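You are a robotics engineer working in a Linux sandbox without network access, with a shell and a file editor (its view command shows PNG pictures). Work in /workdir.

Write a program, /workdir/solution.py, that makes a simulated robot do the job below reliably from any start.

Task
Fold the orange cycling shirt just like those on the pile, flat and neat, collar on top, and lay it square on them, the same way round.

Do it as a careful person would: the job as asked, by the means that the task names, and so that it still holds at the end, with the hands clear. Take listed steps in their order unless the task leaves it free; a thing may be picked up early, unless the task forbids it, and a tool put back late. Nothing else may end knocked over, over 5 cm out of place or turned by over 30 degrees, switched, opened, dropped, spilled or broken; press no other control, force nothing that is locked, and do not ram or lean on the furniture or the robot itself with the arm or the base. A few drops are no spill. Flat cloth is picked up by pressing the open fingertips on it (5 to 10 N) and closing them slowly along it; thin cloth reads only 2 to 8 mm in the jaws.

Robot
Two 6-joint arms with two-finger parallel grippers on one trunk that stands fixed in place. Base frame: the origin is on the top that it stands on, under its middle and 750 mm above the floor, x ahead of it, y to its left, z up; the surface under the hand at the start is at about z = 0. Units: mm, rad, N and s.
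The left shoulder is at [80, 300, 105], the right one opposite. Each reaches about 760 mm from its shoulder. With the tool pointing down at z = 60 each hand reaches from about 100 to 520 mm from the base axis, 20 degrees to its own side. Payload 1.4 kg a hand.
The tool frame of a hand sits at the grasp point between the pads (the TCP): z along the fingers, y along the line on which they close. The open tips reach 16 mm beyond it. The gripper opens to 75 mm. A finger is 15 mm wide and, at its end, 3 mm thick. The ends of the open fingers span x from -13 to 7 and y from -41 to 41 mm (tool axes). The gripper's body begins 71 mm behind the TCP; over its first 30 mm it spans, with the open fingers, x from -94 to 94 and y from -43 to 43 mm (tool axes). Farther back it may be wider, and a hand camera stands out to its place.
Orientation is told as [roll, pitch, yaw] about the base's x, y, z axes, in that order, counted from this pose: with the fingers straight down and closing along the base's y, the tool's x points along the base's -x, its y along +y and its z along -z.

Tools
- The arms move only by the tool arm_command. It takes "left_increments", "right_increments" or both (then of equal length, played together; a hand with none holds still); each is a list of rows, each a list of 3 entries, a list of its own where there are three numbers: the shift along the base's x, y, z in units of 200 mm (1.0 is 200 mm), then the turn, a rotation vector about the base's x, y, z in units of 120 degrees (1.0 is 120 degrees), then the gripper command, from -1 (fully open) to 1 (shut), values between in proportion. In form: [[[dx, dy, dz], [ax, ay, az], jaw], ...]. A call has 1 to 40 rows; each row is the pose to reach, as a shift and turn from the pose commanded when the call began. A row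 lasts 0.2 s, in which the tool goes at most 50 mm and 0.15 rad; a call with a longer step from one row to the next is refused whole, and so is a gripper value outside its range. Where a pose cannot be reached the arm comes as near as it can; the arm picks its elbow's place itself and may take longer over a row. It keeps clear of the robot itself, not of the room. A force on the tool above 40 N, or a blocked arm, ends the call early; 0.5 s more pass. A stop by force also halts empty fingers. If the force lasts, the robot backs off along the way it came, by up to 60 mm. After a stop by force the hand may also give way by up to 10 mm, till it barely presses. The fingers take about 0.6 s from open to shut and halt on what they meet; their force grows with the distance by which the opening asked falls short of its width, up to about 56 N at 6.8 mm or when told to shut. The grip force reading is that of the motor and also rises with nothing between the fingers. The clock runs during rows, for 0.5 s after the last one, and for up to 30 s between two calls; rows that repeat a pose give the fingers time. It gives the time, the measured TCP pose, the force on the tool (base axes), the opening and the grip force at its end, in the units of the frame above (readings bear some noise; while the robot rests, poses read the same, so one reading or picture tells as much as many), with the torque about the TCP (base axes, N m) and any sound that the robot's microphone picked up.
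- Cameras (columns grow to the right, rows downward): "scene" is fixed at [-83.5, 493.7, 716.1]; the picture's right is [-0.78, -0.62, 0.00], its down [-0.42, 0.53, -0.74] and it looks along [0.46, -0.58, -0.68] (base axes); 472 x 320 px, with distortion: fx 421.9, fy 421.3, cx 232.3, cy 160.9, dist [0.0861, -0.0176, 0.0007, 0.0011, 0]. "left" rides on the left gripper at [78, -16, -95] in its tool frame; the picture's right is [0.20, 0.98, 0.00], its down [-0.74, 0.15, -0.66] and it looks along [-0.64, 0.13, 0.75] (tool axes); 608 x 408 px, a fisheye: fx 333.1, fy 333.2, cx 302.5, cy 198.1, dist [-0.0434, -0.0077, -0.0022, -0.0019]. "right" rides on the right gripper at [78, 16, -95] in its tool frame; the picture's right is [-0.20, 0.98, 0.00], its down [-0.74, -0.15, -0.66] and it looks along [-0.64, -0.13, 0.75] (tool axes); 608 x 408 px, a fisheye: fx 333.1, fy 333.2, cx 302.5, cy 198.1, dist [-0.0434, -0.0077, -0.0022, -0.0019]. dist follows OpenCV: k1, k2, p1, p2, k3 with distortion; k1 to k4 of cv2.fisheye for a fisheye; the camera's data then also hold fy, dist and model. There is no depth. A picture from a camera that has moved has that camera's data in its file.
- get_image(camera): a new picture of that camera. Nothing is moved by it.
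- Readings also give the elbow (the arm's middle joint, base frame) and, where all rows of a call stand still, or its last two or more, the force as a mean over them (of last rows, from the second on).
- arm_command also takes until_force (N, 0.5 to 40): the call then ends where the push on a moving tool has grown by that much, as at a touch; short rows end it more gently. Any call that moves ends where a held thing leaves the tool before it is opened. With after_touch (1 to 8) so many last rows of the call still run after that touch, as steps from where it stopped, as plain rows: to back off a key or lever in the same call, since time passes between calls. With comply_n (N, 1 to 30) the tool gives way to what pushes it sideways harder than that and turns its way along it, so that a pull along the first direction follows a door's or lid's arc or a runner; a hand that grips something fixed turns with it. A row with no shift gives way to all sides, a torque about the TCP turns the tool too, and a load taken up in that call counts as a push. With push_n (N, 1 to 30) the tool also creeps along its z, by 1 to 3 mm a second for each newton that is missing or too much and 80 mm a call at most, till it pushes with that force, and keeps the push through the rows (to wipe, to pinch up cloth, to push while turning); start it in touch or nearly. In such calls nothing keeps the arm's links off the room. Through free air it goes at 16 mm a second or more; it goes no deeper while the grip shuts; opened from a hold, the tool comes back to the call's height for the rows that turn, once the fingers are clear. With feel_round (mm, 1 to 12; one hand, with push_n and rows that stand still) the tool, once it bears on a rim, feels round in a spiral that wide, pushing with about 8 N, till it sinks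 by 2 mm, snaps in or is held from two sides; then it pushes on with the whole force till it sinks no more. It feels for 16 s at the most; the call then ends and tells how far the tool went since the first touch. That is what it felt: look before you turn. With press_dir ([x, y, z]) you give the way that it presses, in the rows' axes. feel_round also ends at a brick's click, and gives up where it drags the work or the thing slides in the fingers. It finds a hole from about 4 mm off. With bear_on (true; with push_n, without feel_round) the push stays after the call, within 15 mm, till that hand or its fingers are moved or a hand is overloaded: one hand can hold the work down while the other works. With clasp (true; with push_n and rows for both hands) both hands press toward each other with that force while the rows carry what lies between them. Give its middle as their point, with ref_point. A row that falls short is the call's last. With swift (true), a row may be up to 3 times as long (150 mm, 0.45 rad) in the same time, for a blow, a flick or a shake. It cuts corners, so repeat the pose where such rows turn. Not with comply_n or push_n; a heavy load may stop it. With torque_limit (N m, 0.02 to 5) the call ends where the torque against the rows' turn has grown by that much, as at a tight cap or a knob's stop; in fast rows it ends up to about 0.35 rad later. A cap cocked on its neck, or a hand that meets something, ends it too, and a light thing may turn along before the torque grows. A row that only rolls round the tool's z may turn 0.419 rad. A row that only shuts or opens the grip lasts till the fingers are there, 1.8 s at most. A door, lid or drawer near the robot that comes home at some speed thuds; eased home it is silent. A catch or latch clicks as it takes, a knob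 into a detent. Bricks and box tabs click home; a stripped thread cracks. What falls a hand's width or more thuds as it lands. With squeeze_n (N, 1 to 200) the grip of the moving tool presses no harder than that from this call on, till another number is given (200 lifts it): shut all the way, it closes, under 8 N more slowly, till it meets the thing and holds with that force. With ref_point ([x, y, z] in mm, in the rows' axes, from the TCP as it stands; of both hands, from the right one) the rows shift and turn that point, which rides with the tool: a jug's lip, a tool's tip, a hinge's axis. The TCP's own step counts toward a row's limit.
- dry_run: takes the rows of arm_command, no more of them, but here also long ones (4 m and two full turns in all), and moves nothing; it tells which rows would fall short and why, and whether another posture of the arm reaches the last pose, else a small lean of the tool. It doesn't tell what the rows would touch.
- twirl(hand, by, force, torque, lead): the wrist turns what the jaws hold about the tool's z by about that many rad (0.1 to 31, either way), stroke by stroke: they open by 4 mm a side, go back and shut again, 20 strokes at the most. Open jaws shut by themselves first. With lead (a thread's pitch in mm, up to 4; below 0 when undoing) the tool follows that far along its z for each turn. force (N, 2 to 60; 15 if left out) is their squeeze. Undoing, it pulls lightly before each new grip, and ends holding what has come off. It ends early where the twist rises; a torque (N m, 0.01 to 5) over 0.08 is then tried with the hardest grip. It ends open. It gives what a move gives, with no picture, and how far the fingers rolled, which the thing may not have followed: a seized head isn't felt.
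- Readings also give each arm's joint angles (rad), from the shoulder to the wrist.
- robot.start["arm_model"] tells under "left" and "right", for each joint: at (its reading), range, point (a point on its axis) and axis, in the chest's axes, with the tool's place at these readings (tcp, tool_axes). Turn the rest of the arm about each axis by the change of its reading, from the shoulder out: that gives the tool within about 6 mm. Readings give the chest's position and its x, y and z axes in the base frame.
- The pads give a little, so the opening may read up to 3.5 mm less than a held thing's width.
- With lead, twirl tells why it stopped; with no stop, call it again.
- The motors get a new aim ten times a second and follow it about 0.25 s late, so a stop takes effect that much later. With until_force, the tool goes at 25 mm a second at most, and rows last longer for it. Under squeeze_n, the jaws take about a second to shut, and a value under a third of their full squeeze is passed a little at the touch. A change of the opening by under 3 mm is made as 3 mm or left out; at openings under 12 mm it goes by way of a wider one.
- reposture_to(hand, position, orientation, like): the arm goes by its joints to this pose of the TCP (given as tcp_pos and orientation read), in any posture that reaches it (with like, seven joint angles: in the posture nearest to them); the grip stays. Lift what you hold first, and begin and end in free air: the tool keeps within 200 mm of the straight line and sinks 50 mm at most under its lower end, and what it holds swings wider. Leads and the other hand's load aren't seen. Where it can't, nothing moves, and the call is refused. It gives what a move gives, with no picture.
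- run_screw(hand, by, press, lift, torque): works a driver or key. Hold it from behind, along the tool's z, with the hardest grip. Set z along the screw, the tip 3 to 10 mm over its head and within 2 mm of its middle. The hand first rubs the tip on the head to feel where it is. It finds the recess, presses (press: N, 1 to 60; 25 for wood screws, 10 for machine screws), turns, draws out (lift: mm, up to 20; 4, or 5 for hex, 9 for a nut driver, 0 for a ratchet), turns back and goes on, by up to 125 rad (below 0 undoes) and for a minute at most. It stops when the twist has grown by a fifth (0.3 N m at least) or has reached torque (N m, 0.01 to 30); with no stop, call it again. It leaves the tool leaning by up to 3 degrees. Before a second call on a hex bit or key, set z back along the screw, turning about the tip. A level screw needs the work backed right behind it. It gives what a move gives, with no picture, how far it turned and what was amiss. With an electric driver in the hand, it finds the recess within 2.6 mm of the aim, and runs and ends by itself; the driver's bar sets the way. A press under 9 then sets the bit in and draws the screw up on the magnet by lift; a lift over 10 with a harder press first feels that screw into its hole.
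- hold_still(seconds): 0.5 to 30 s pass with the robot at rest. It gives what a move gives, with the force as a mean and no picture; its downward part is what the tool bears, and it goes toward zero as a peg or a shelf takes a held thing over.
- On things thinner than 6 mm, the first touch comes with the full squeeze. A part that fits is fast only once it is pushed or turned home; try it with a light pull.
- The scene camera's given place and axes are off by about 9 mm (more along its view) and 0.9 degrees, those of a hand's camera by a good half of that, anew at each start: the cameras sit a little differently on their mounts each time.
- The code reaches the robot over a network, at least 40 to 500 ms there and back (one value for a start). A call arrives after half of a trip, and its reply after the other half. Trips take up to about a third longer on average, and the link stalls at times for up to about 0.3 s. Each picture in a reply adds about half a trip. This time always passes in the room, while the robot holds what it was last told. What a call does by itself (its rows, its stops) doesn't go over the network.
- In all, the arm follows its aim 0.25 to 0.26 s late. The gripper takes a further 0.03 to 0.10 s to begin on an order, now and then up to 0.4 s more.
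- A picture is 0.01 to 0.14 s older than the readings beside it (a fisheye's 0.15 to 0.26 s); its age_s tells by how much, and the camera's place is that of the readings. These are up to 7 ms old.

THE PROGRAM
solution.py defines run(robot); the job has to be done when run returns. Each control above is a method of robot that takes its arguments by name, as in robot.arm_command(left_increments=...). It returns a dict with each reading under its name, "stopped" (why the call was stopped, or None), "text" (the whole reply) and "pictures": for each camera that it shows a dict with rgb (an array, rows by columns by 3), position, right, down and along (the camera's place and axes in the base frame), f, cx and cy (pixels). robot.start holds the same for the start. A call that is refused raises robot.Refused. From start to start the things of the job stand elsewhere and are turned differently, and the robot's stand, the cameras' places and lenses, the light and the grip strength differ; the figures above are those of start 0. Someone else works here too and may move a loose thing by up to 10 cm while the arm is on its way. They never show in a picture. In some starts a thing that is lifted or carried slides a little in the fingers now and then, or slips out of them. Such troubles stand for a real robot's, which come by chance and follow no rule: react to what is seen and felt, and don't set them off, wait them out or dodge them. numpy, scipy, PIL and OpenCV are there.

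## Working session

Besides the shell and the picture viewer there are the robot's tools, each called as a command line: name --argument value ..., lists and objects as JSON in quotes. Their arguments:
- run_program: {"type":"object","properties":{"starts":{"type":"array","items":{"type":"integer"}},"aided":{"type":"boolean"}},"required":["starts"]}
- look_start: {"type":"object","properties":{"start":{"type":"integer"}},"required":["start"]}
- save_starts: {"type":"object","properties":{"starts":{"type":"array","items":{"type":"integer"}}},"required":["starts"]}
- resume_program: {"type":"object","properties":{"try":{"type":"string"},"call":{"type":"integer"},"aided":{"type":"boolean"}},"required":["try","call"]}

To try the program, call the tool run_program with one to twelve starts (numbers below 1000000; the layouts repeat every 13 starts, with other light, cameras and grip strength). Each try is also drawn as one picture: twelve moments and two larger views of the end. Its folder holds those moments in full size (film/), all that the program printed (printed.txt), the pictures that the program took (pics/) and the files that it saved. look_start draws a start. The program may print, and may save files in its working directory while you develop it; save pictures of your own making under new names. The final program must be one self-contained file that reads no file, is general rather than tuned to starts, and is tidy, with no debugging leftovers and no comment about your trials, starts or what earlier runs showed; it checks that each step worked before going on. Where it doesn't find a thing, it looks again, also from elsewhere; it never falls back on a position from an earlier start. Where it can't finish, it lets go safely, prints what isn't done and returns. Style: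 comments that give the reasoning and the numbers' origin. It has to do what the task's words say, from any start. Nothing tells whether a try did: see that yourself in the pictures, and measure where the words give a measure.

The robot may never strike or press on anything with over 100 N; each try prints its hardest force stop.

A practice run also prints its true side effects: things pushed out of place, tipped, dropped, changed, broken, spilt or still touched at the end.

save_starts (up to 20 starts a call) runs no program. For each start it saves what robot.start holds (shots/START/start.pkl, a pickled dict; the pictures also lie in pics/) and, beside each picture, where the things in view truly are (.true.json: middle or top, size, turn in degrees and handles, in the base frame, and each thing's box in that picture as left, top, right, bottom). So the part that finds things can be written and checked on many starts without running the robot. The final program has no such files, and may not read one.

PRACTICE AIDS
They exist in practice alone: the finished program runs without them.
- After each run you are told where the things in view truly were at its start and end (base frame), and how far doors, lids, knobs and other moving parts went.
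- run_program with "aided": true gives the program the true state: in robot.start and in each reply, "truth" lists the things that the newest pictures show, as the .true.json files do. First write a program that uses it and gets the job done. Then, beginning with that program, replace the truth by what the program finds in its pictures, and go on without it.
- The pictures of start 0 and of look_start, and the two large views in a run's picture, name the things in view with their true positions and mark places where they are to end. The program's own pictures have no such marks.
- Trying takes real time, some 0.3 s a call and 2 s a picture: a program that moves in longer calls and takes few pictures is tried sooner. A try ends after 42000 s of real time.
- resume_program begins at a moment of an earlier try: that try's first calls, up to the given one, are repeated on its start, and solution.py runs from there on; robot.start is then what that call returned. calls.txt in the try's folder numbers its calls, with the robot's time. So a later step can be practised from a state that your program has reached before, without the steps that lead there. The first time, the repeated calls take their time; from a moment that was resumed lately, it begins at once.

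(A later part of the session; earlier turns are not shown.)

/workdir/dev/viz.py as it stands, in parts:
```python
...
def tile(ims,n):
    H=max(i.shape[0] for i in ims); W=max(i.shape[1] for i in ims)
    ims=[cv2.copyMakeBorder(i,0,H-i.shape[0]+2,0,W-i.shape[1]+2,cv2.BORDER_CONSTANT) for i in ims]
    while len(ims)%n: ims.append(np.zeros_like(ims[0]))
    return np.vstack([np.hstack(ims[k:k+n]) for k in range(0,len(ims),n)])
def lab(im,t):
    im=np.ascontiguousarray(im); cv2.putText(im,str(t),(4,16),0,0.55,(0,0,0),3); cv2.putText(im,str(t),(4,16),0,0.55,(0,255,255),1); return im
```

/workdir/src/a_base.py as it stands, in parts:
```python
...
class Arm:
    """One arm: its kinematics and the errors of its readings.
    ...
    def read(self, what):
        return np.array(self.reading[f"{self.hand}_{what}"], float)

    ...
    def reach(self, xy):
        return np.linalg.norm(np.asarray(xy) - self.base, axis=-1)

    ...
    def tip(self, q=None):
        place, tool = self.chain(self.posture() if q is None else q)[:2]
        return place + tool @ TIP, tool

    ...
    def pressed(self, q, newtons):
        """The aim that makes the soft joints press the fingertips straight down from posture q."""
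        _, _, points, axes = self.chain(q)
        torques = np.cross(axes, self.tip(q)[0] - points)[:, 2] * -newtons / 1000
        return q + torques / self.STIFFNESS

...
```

View /workdir/dev/m.png

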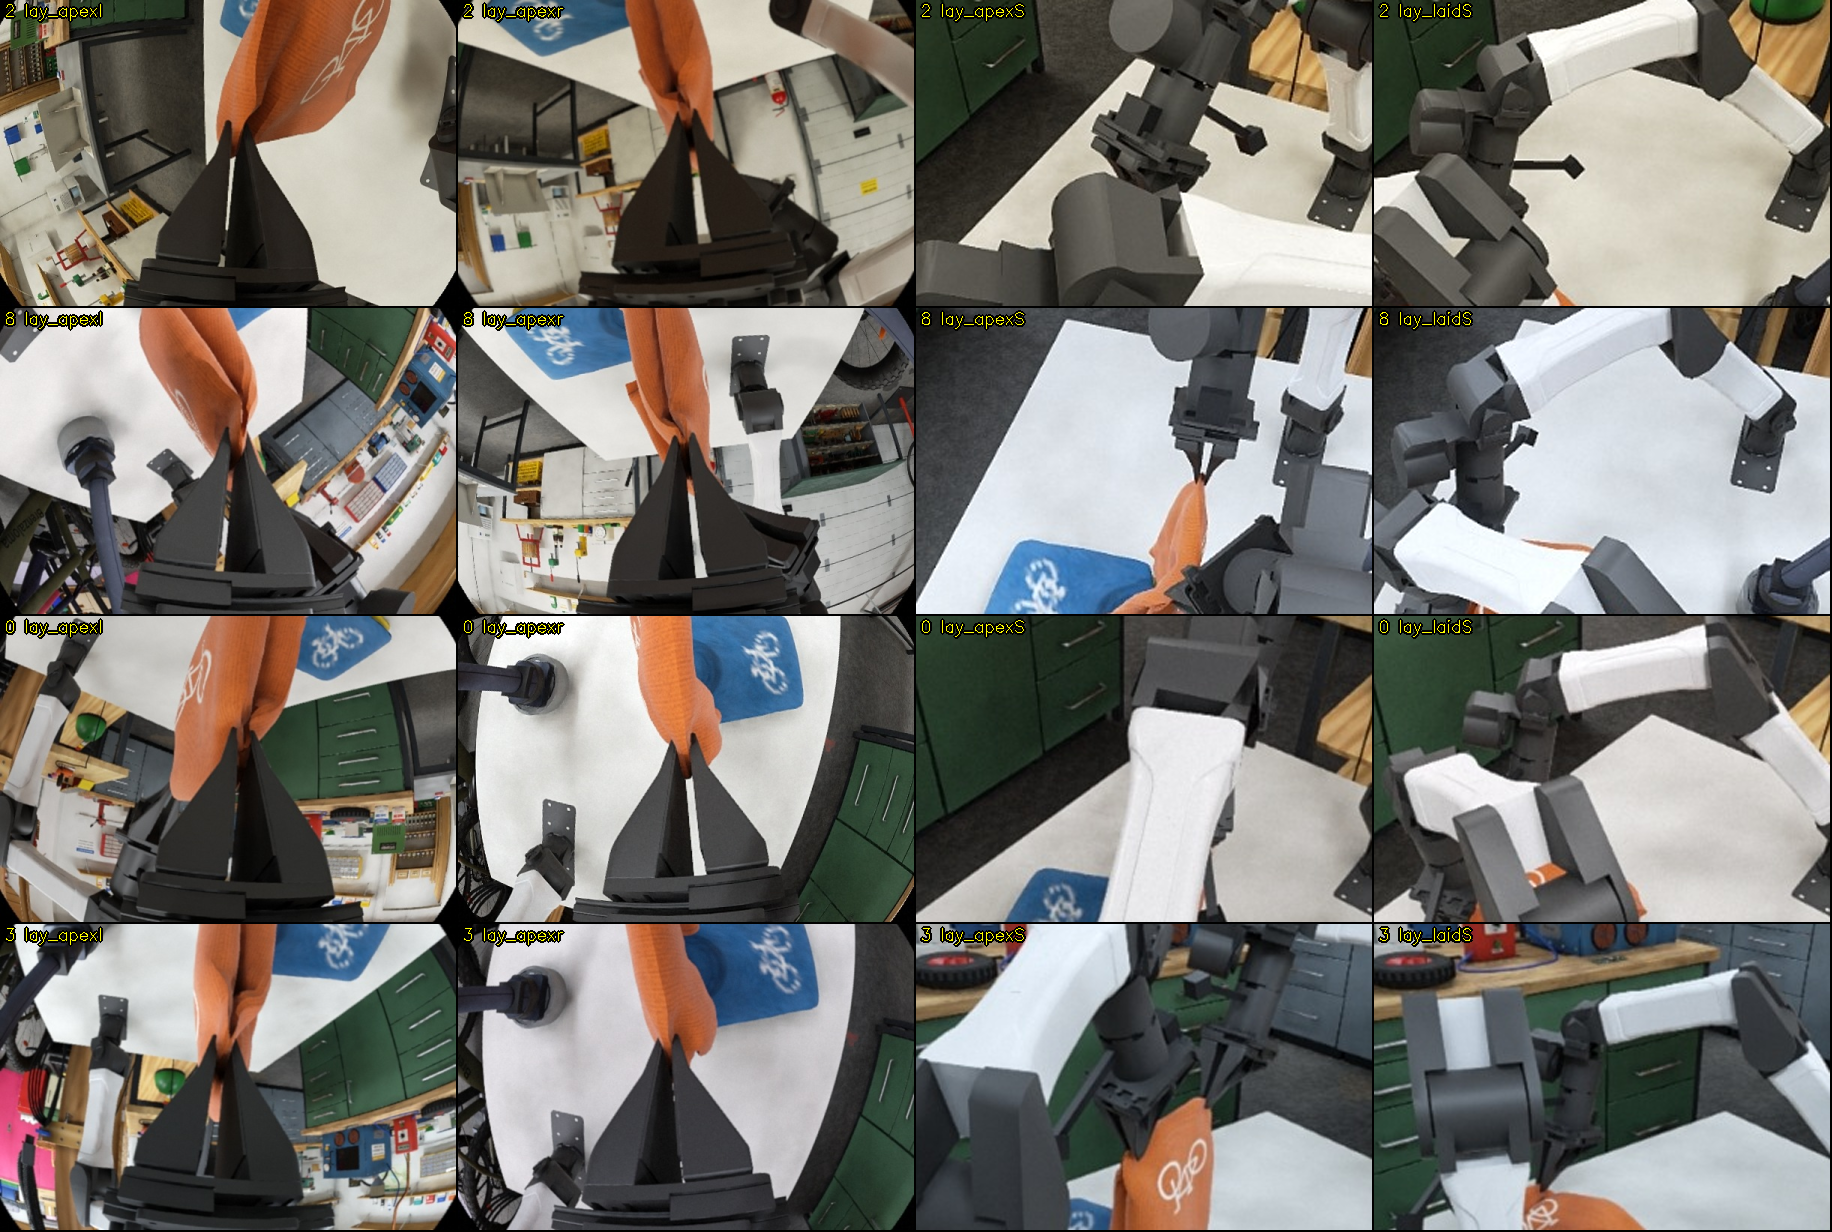

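```bash
cd /workdir; cat > /tmp/r.py <<'E'
import pickle
exec(open('/workdir/src/a_base.py').read())
class R: pass
r=R(); r.start=pickle.load(open('/workdir/shots/4/start.pkl','rb'))
a=Arm(r,'right'); print(a.base, np.array(r.start['arm_model']['right']['range']).round(2).tolist())
from scipy.optimize import fsolve
for e in (0.1,0.2,0.3,0.4,0.5,0.6,0.75,0.9,1.1):
    def f(x):
        t,T=a.tip(np.array([0,x[0],e,x[1],np.pi/2,0])); return [t[2]-2,100*T[0,2]]
    x=fsolve(f,[0.9,1.4]); q=np.array([0,x[0],e,x[1],np.pi/2,0]); print(e,x.round(2),a.reach(a.tip(q)[0][:2]).round(), (a.pressed(q,10)-q).round(3))
E
python3 /tmp/r.py; grep -h "^ t=" runs/00[5-9]_start*/log.txt runs/01[0-1]_start*/log.txt 2>/dev/null| python3 -c "
import sys,re,numpy as np
rows=[]
for l in sys.stdin:
    m=re.search(r'err \[(.*?)\].* q \[(.*?)\]',l)
    if m:
        e=np.array(m.group(1).split(),float); q=np.array(m.group(2).split(),float)
        if len(q)==6 and q[2]<0.72: rows.append(l[:170].rstrip())
print(len(rows)); print('\n'.join(rows[::max(1,len(rows)//25)]))"
```

```text
[  60.1 -300. ] [[-2.58, 3.02], [-1.54, 2.06], [0.0, 0.0], [0.03, 3.05], [-1.54, 1.54], [0.03, 3.11], [-2.06, 2.06]]
0.1 [1.34 1.7 ] 471.0 [ 0.     0.056  0.024 -0.041 -0.     0.   ]
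0.2 [1.29 1.65] 472.0 [ 0.     0.056  0.025 -0.041 -0.     0.   ]
0.3 [1.24 1.6 ] 472.0 [ 0.     0.056  0.025 -0.041 -0.     0.   ]
0.4 [1.19 1.55] 470.0 [ 0.     0.056  0.026 -0.041 -0.     0.   ]
0.5 [1.14 1.5 ] 467.0 [ 0.     0.056  0.026 -0.041 -0.     0.   ]
0.6 [1.09 1.45] 463.0 [ 0.     0.055  0.026 -0.041 -0.     0.   ]
0.75 [1.01 1.38] 455.0 [ 0.     0.054  0.026 -0.041 -0.     0.   ]
0.9 [0.93 1.31] 443.0 [ 0.     0.053  0.026 -0.041 -0.     0.   ]
1.1 [0.82 1.22] 423.0 [ 0.     0.05   0.026 -0.041 -0.     0.   ]
313
 t=67.9 l n=6 tip [538. 110. 110.] err [ -1. -18.   2.] lean 24 hd 53 F [-4.3  1.5 -1.6] gap 40.0 q [ 0.4  0.8  0.7  1.2  1.6 -0.2] swift
 t=79.0 l n=8 tip [525. 125.  -0.] err [6. 6. 9.] lean 11 hd 63 F [-2.5  2.1  6.2] gap 1.4 q [ 0.3  1.   0.7  1.2  1.6 -0.1] push_n
 t=46.0 r n=4 tip [ 535. -491.   55.] err [ 1. -1.  0.] lean 19 hd 173 F [-5.8  0.4 -1. ] gap 40.0 q [-0.2  0.9  0.7  1.4  1.9 -1.6]
 t=79.6 r n=3 tip [ 526. -137.   14.] err [0. 0. 4.] lean 9 hd 133 F [0.3 0.4 0.5] gap 3.2 q [ 0.4  1.   0.7  1.3  1.6 -0.4]
 t=129.1 r n=4 tip [513. -16.  55.] err [1. 1. 9.] lean 29 hd 173 F [4.  1.9 2.1] gap 40.0 q [ 0.5  0.9  0.7  1.2  1.2 -0.9]
 t=99.8 r n=6 tip [ 651. -150.  110.] err [-1. -1. -3.] lean 29 hd -15 F [4.8 0.2 1. ] gap 40.2 q [0.2 0.9 0.7 1.  1.5 2. ] swift
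 t=45.8 r n=3 tip [ 532. -470.   55.] err [ 1. -2.  6.] lean 14 hd 174 F [-0.3  0.1  0.7] gap 40.0 q [-0.2  0.9  0.7  1.4  1.8 -1.6]
 t=102.4 r n=2 tip [ 624. -194.   28.] err [ 17.   6. -11.] lean 38 hd 148 F [-6.5  0.1  0.5] gap 0.0 q [ 0.1  1.1  0.7  0.9  1.1 -0.8]
 t=133.5 r n=4 tip [ 597. -255.   55.] err [ 3. -0.  3.] lean 23 hd -149 F [4.5 0.6 1. ] gap 60.5 q [ 0.3  1.   0.7  1.3  1.9 -1.8]
 t=92.3 r n=6 tip [499.  37.  71.] err [ 2.  2. -6.] lean 25 hd 93 F [6.5 3.1 1.4] gap 29.6 q [0.6 0.9 0.7 1.1 1.6 0.6]
 t=90.1 r n=2 tip [503. -50.  24.] err [ 10.  -5. -17.] lean 14 hd 110 F [5.7 2.5 2.4] gap 1.9 q [0.5 1.  0.7 1.2 1.6 0.1]
 t=108.2 r n=13 tip [ 626. -166.    2.] err [35. 10. 53.] lean 28 hd 120 F [ 1.1  1.2 10.4] gap 0.0 q [ 0.2  1.   0.7  0.9  1.4 -0.3]
 t=94.1 l n=9 tip [517.  66.  -8.] err [10. -7. -8.] lean 12 hd 97 F [ 0.1 -0.6  7.5] gap 2.2 q [0.5 1.  0.7 1.2 1.7 0.6] push_n
 t=159.4 r n=8 tip [433. -12. 123.] err [-2.  3. 11.] lean 14 hd 108 F [-0.7  0.2  0.8] gap 45.8 q [0.6 0.8 0.6 1.5 1.6 0.3] swift
 t=98.8 l n=6 tip [492.  63.  69.] err [ 1.  4. -5.] lean 13 hd 98 F [ 3.7 -1.6 -0.6] gap 29.6 q [0.5 0.9 0.7 1.3 1.6 0.6]
 t=54.0 r n=7 tip [ 554. -418.  112.] err [ 2.  4. -0.] lean 22 hd 83 F [-3.4  1.6 -1.1] gap 35.9 q [-0.2  0.8  0.7  1.2  1.6 -0.1] swift
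 t=101.6 r n=4 tip [ 618. -168.   13.] err [ 1.  1. 11.] lean 27 hd 117 F [1.3 0.4 1.6] gap 48.4 q [ 0.2  1.   0.7  0.9  1.4 -0.2]
 t=103.2 l n=9 tip [518.  88.   2.] err [ 6. -4.  2.] lean 11 hd 92 F [ 1.1 -2.2  8.3] gap 3.4 q [0.4 1.  0.7 1.2 1.6 0.4] push_n
 t=48.2 r n=9 tip [268. 206.  82.] err [0. 2. 2.] lean 27 hd 96 F [-1.7 -4.2 -1.3] gap 0.0 q [1.2 1.  0.6 1.3 1.9 1.1] swift
 t=197.4 l n=4 tip [360. -13. 360.] err [-2.  4.  7.] lean 40 hd 167 F [-1.5  1.6 -3.5] gap 0.0 q [0.7 0.2 0.7 1.5 1.5 1.9] sw
 t=84.2 r n=9 tip [ 605. -154.   14.] err [ 2. -2.  0.] lean 24 hd 128 F [-4.7 -2.7 -1.7] gap 2.2 q [ 0.3  1.   0.7  1.   1.6 -0.4]
 t=118.1 l n=6 tip [512.  84. 110.] err [ 1. -6. -2.] lean 21 hd 96 F [-5.3  2.1 -2.3] gap 47.7 q [0.5 0.8 0.7 1.3 1.7 0.5] sw
 t=171.6 l n=5 tip [ 197. -188.   74.] err [40. 33. 49.] lean 13 hd -47 F [ 0.5 -4.2  1.9] gap 1.6 q [ 1.4  0.9  0.7  1.3  1.6 -1. ]   SHORT  row 2 (row 2: the arm would
 t=218.4 l n=3 tip [ 190. -238.   73.] err [  0.  -1. -47.] lean 24 hd -41 F [ 0.5 -4.6 -0.3] gap 30.0 q [ 1.4  0.9  0.7  1.1  1.6 -0.9]   SHORT  row 2 (row 2: the arm wo
 t=136.9 r n=2 tip [ 591. -166.   64.] err [2. 1. 7.] lean 26 hd 116 F [-5.1 -2.   0. ] gap 47.7 q [ 0.2  0.9  0.7  1.1  1.5 -0.2]
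 t=91.9 r n=5 tip [ 473. -109.  120.] err [2. 7. 8.] lean 11 hd 102 F [-1.1 -0.5  0.6] gap 30.0 q [0.4 0.8 0.6 1.5 1.6 0.2] sw
 t=76.6 l n=2 tip [499. 440.  69.] err [-1.  4.  7.] lean 7 hd 89 F [2.4 0.3 0.9] gap 74.0 q [-0.3  0.9  0.7  1.4  1.5 -0.3]
```

```bash
cd /workdir; python3 - <<'E'
exec(open('/workdir/dev/viz.py').read())
ims=[]
for s in (2,8,9,0,5,6):
    d=f'/workdir/runs/016_start{s}/'
    for p in ('half_apexl','half_apexr','half_laidl','half_laidr'):
        f=sorted(glob.glob(d+f'v*{p}.jpg'))[0]; im=cv2.imread(f)
        ims.append(lab(cv2.resize(im[:300],(426,210),interpolation=cv2.INTER_AREA),f'{s} {p}'))
cv2.imwrite('dev/m.png',tile(ims,4))
E
```

```text
(no output)
```

View /workdir/dev/m.png

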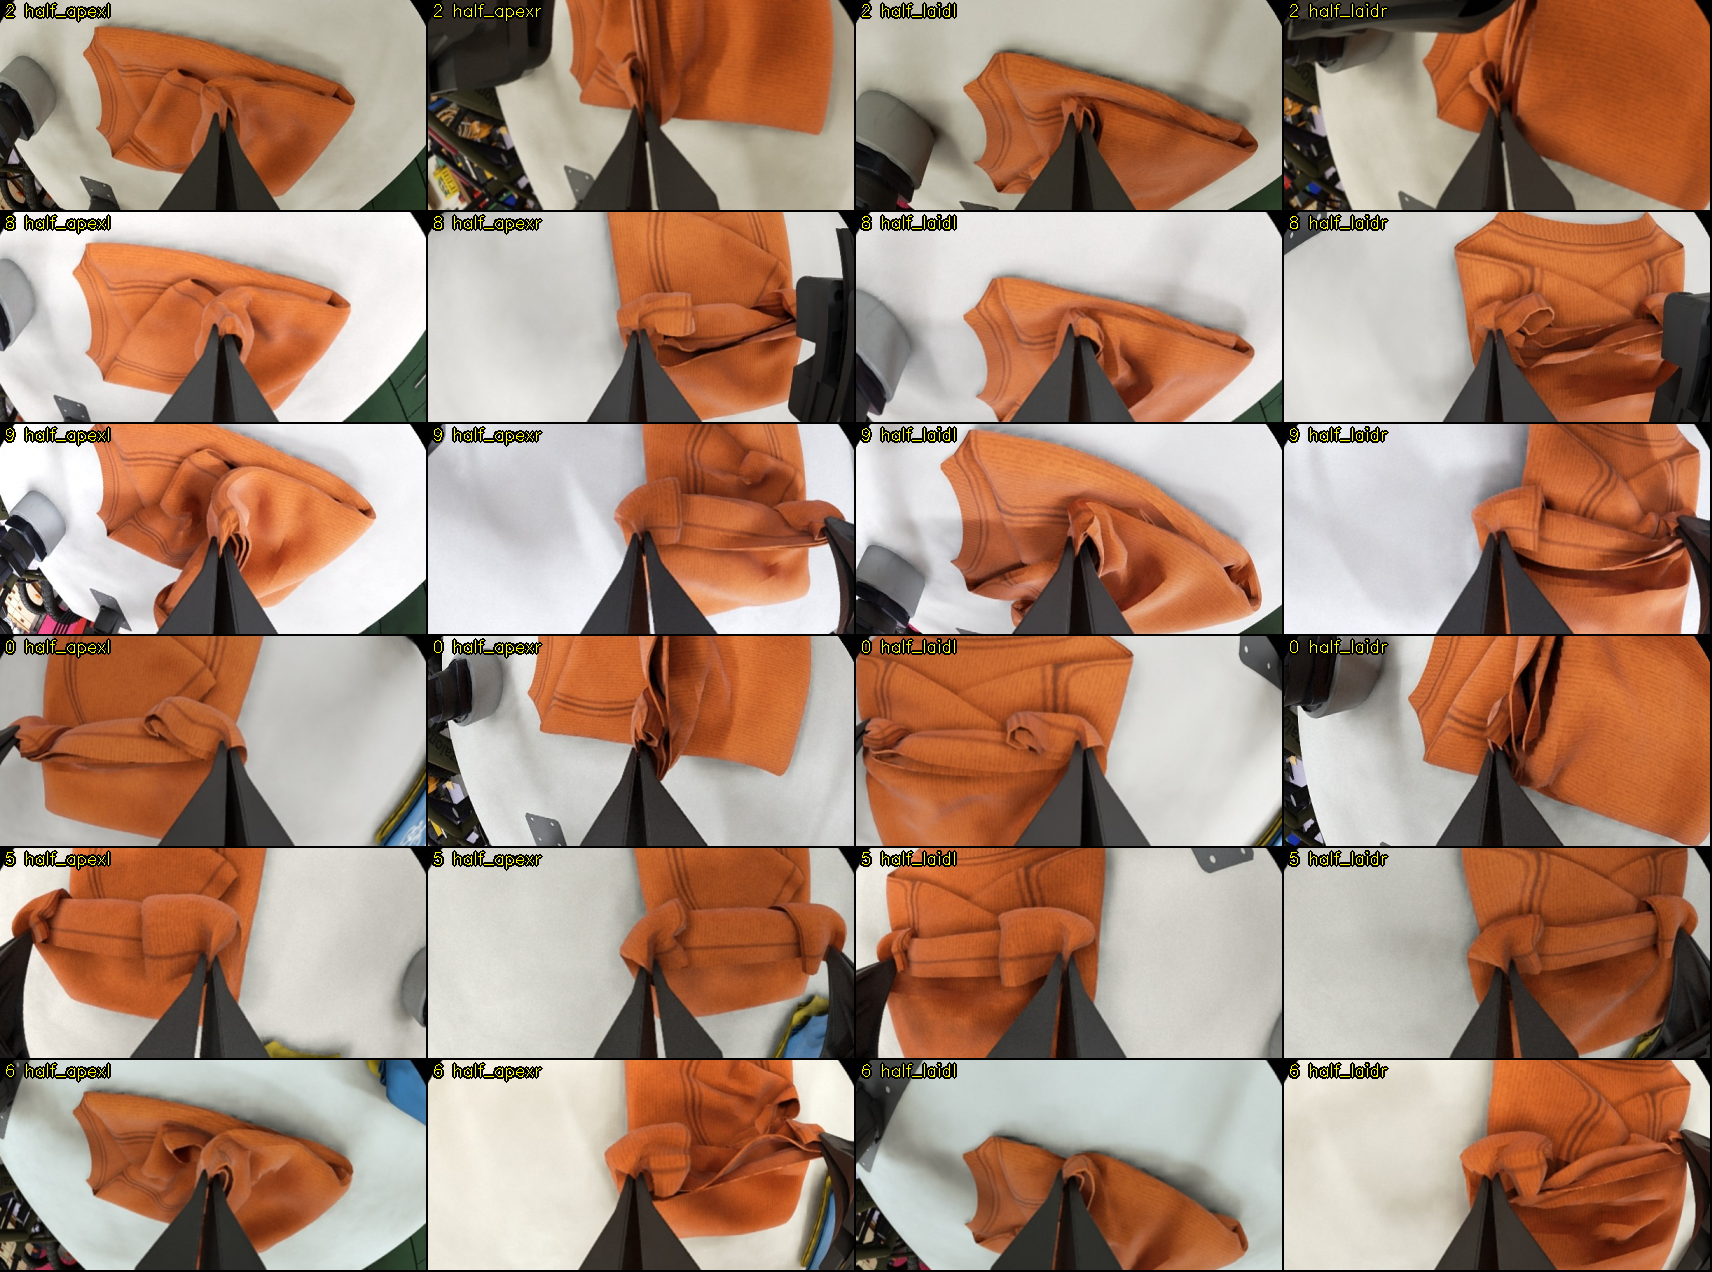

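```bash
cd /workdir; for s in 0 8; do echo "--- $s"; awk '/^== push_pile/{p=1} /^== lay/{p=0} p' runs/016_start$s/log.txt | grep -vE " sw|PLANDETAIL" | sed 's/q \[.*\]//' | cut -c1-120; done; python3 - <<'E'
exec(open('/workdir/dev/viz.py').read())
im=cv2.imread('/workdir/runs/016_start0/film.png'); print(im.shape)
print(sorted(os.listdir('/workdir/runs/016_start0/film')))
E
```

```text
--- 0
== push_pile
GOAL [  3. 360.   2.] [314.09  98.51] 15.3
PLAN l 16.1
 t=141.5 l n=2 tip [392. 571.  84.] err [0. 1. 2.] lean 3 hd 156 F [-2.9 -3.  -2. ] gap 73.9    
 t=148.6 l n=32 tip [284. 190.  14.] err [ 8. -1.  6.] lean 23 hd -165 F [2.2 3.1 1.9] gap 73.9    
 t=150.3 l n=5 tip [270. 213. 116.] err [ 1. -1. -2.] lean 22 hd -165 F [ 0.3 -1.5 -0.3] gap 73.9    
PILE [323.  95.] 23.0 220.0 177.0 42.0
PACKET right [ 393. -176.] 170.8 240.0 184.0
== push_pile
GOAL [  1. 120.  -3.] [297.12 211.07] 2.4
PLAN r 0.0
 t=202.2 r n=2 tip [364. -31.  88.] err [ 7. -1.  5.] lean 21 hd -157 F [2.3 1.5 1.9] gap 74.2    
 t=206.3 r n=17 tip [285. 104.  14.] err [ 2. -8.  6.] lean 21 hd -178 F [-2.  -4.2  2.6] gap 74.2    
 t=208.1 r n=5 tip [284.  86. 111.] err [-0. -1. -7.] lean 21 hd -177 F [-0.3  0.3 -1.9] gap 74.2    
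PACKET left [307. 212.] -4.0 252.0 193.0
== push_pile
GOAL [  1. 240.  -1.] [346.95 451.63] -16.69
PLAN l 0.0
 t=217.4 l n=2 tip [294.  88.  88.] err [1. 1. 5.] lean 16 hd -5 F [-3.7  2.7 -0.4] gap 74.3    
 t=222.5 l n=22 tip [322. 353.  18.] err [ 8. -6. 10.] lean 22 hd -17 F [ 0.8 -5.3  6. ] gap 74.2    
 t=224.2 l n=5 tip [305. 336. 114.] err [-1.  1. -4.] lean 22 hd -17 F [ 0.4  0.7 -1.8] gap 74.3    
PACKET left [397. 437.] -39.9 252.0 194.0
== push_pile
GOAL [ 2. 60.  4.] [347.04 471.8 ] -25.06
PLAN l 24.9
 t=232.7 l n=2 tip [531. 367.  89.] err [1. 1. 6.] lean 11 hd 48 F [-4.5  0.1  0. ] gap 74.2    
 t=236.0 l n=12 tip [472. 437.   0.] err [ 5. -6. -7.] lean 9 hd 62 F [-2.4 -1.9 -1.1] gap 74.2    
 t=237.9 l n=5 tip [489. 433. 112.] err [ 1.  1. -6.] lean 11 hd 62 F [-4.1  0.  -1.7] gap 74.2    
PACKET left [348. 467.] -31.2 250.0 194.0
real 3243
--- 8
== push_pile
GOAL [  3. 300.   0.] [321.57 102.47] -2.51
PLAN l 0.0
 t=126.0 l n=2 tip [340. 530.  87.] err [-0.  0.  4.] lean 11 hd 180 F [-1.4 -2.2 -0.6] gap 74.2    
 t=132.0 l n=27 tip [327. 204.   6.] err [ 1.  3. -2.] lean 20 hd 177 F [ 1.8  0.6 -0.7] gap 74.2    
 t=133.8 l n=5 tip [324. 227. 113.] err [-3.  1. -5.] lean 21 hd 178 F [-2.1 -1.4 -2. ] gap 74.2    
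PILE [320. 104.] 2.6 220.0 177.0 42.0
PACKET right [ 402. -173.] 176.1 231.0 176.0
== push_pile
GOAL [  1. 120.  -1.] [321.86 223.45] -4.27
PLAN r 0.0
 t=223.9 r n=2 tip [319. -26.  86.] err [-1. -0.  3.] lean 22 hd -178 F [2.  2.9 1.2] gap 73.4    
 t=227.9 r n=17 tip [310. 116.  12.] err [ 2. -9.  4.] lean 21 hd 176 F [-1.9 -5.6 -0.6] gap 73.4    
 t=229.5 r n=5 tip [306.  99. 108.] err [ -1.  -1. -10.] lean 21 hd 176 F [-1.2 -0.4 -1.1] gap 73.4    
PACKET left [322. 229.] -10.2 234.0 208.0
== push_pile
GOAL [  1. 180.   1.] [345.62 412.39] 0.93
PLAN l 0.0
 t=238.9 l n=2 tip [317. 106.  88.] err [-0.  0.  5.] lean 19 hd -10 F [-2.5  2.5 -0.4] gap 74.3    
 t=243.9 l n=22 tip [352. 309.   5.] err [-1. -5. -3.] lean 21 hd 1 F [ 2.1 -2.4 -0.8] gap 74.3    
 t=245.6 l n=5 tip [354. 289. 111.] err [-0. -0. -7.] lean 22 hd 1 F [-0.9  1.8 -1.6] gap 74.3    
PACKET left [336. 430.] -4.3 229.0 207.0
== push_pile
GOAL [ 3. 40.  0.] [343.76 394.57] -3.53
PLAN l 5.9
 t=252.5 l n=2 tip [353. 562.  87.] err [-1. -0.  4.] lean 6 hd 180 F [-1.6 -1.7 -1. ] gap 73.9    
 t=255.5 l n=12 tip [348. 500.   5.] err [-2.  7. -3.] lean 20 hd 176 F [2.6 4.9 0.7] gap 73.9    
 t=257.2 l n=5 tip [353. 520. 117.] err [ 2.  3. -1.] lean 15 hd 176 F [ 2.4  2.1 -0.2] gap 73.9    
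PACKET left [339. 407.] -1.8 231.0 206.0
real 3447
(1000, 1280, 3)
['00_0s.png', '01_17s.png', '02_36s.png', '03_55s.png', '04_72s.png', '05_92s.png', '06_103s.png', '07_133s.png', '08_162s.png', '09_182s.png', '10_210s.png', '11_243s.png']
```

View /workdir/runs/016_start0/film.png

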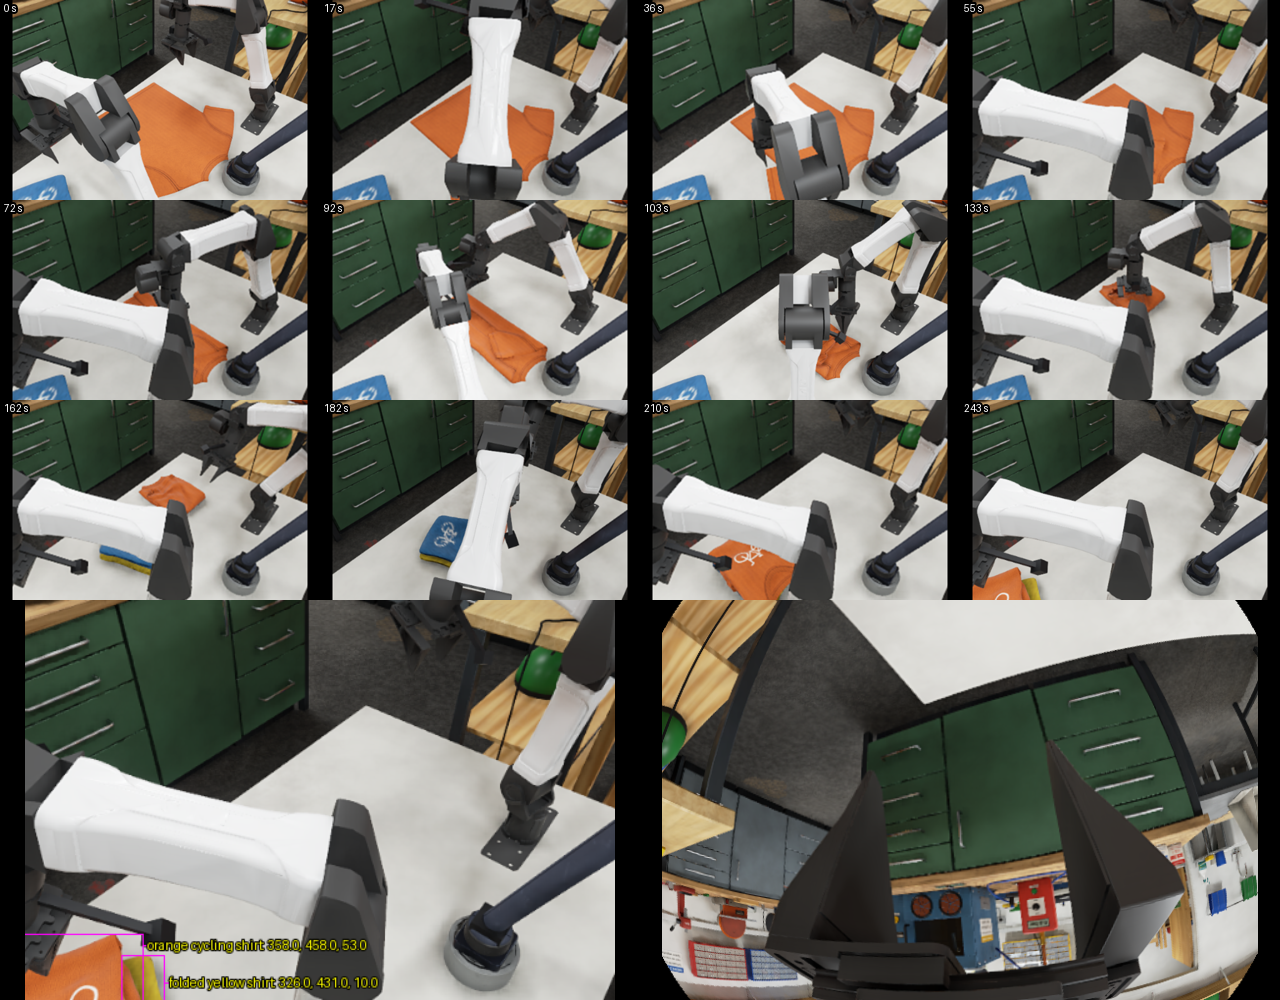

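```bash
cd /workdir; for r in 004 005 006 007 008 009 010 011 012 013 014 015; do f=$(ls runs/${r}_start*/solution.py 2>/dev/null | head -1); [ -n "$f" ] && { echo "== $r $(ls -d runs/${r}_* | wc -l)"; grep -nE "pile" $f | grep -iE "slide|press|drag" | cut -c1-170; }; done; head -40 dev/x11.py | cut -c1-200
```

```text
== 004 6
== 005 6
== 006 12
== 007 12
== 008 6
== 009 6
== 010 12
1178:            self.slide(home, serving, self.pile.height, P['pile_push'])
1192:                self.slide(self.pile.frame, home, self.pile.height + 8, P['pile_push'])
== 011 9
1178:            self.slide(home, serving, self.pile.height, P['pile_push'])
1192:                self.slide(self.pile.frame, home, self.pile.height + 8, P['pile_push'])
== 012 12
1386:for _n in ('survey', 'fold_hem', 'fold_sleeve', 'plough', 'slide', 'fold_in_half', 'lay', 'push_pile'): _staged(_n)
== 013 12
1215:        """Slides the folded shirt beside the pile; returns its outline there."""
1374:for _n in ('survey', 'fold_sleeve', 'slide', 'fold_in_half', 'lay', 'push_pile'): _staged(_n)
== 014 2
1215:        """Slides the folded shirt beside the pile; returns its outline there."""
== 015 12
1101:        """Slides the folded shirt beside the pile; returns its outline there."""

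def swept(frame, twists):
    """Origins and angles after these steady motions (du, dv, turn) in the frame's own axes."""
    du, dv, by = np.asarray(twists, float).T
    chord = (du + 1j * dv) * np.sinc(by / 2 / np.pi) * np.exp(1j * (frame.angle + by / 2))
    return frame.origin + np.c_[chord.real, chord.imag], frame.angle + by

def push_pile(self, cost, lean):
    pile = self.pile
    side, far, slip, bend = (g.ravel() for g in np.meshgrid(np.arange(4), np.arange(10, 400, 10), np.arange(-0.3, 0.31, 0.1), np.arange(-4.5, 4.6, 0.5) / 1000))
    ahead = np.exp(0.5j * np.pi * side)
    depth, span = np.where(side % 2, pile.width, pile.length) / 2, np.where(side % 2, pile.length, pile.width) / 2
    offset = -(6000 * bend + depth * slip)
    shift, contact = far * ahead * (1 + 1j * slip), ahead * (1j * offset - depth - 10)
    twists = np.c_[shift.real, shift.imag, far * bend]
    fine = np.abs(offset) < span - 62
    for share in (0, 0.5, 1):
        origins, angles = swept(pile.frame, share * twists)
        tips = contact * np.exp(1j * angles)
        fine &= np.abs(self.arms[0].reach(origins + np.c_[tips.real, tips.imag]) - 340) < 200
    total = cost(origins, angles) + 20 * np.abs(slip) + 1000 * np.abs(bend)
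    best = np.argmin(np.where(fine, total, np.inf))
    way = []
    for share, gap in [(0, 30)] + [(s, 0) for s in np.linspace(0, 1, 6)]:
        (origin,), (angle,) = swept(pile.frame, [share * twists[best]])
        f = Frame(origin, angle + side[best] * np.pi / 2)
        way.append(aim_at(f.world([-depth[best] - 10 - gap, offset[best]]), 8, f.angle + np.pi / 2, lean * f.axes[0]))
    _log('PUSH', side[best], far[best], round(slip[best], 2), round(1000 * bend[best], 1), round(offset[best]), 'to', np.round(origin), round(np.degrees(wrap(angle))))
    ways = self.one_hand([way], 7)
    hover(step_of(ways, 0), 74)
    move(ways, 14, touching=True)
    move(through(shifted(step_of(ways, -1), at(-25 * f.axes[0], 0))), 20)
    rise(ways)
    pile.frame = Frame(origin, angle)

def _rows(arm, qs, op):
    return [[((arm.chain(q)[0] - arm.aim[0]) / 200).tolist(), (turn_vector(arm.chain(q)[1] @ arm.aim[1].T) / np.radians(120)).tolist(), 1 - 2 * op / 75] for q in qs]

def run(robot):
    job = Job(robot); job.stage = 'x'
```

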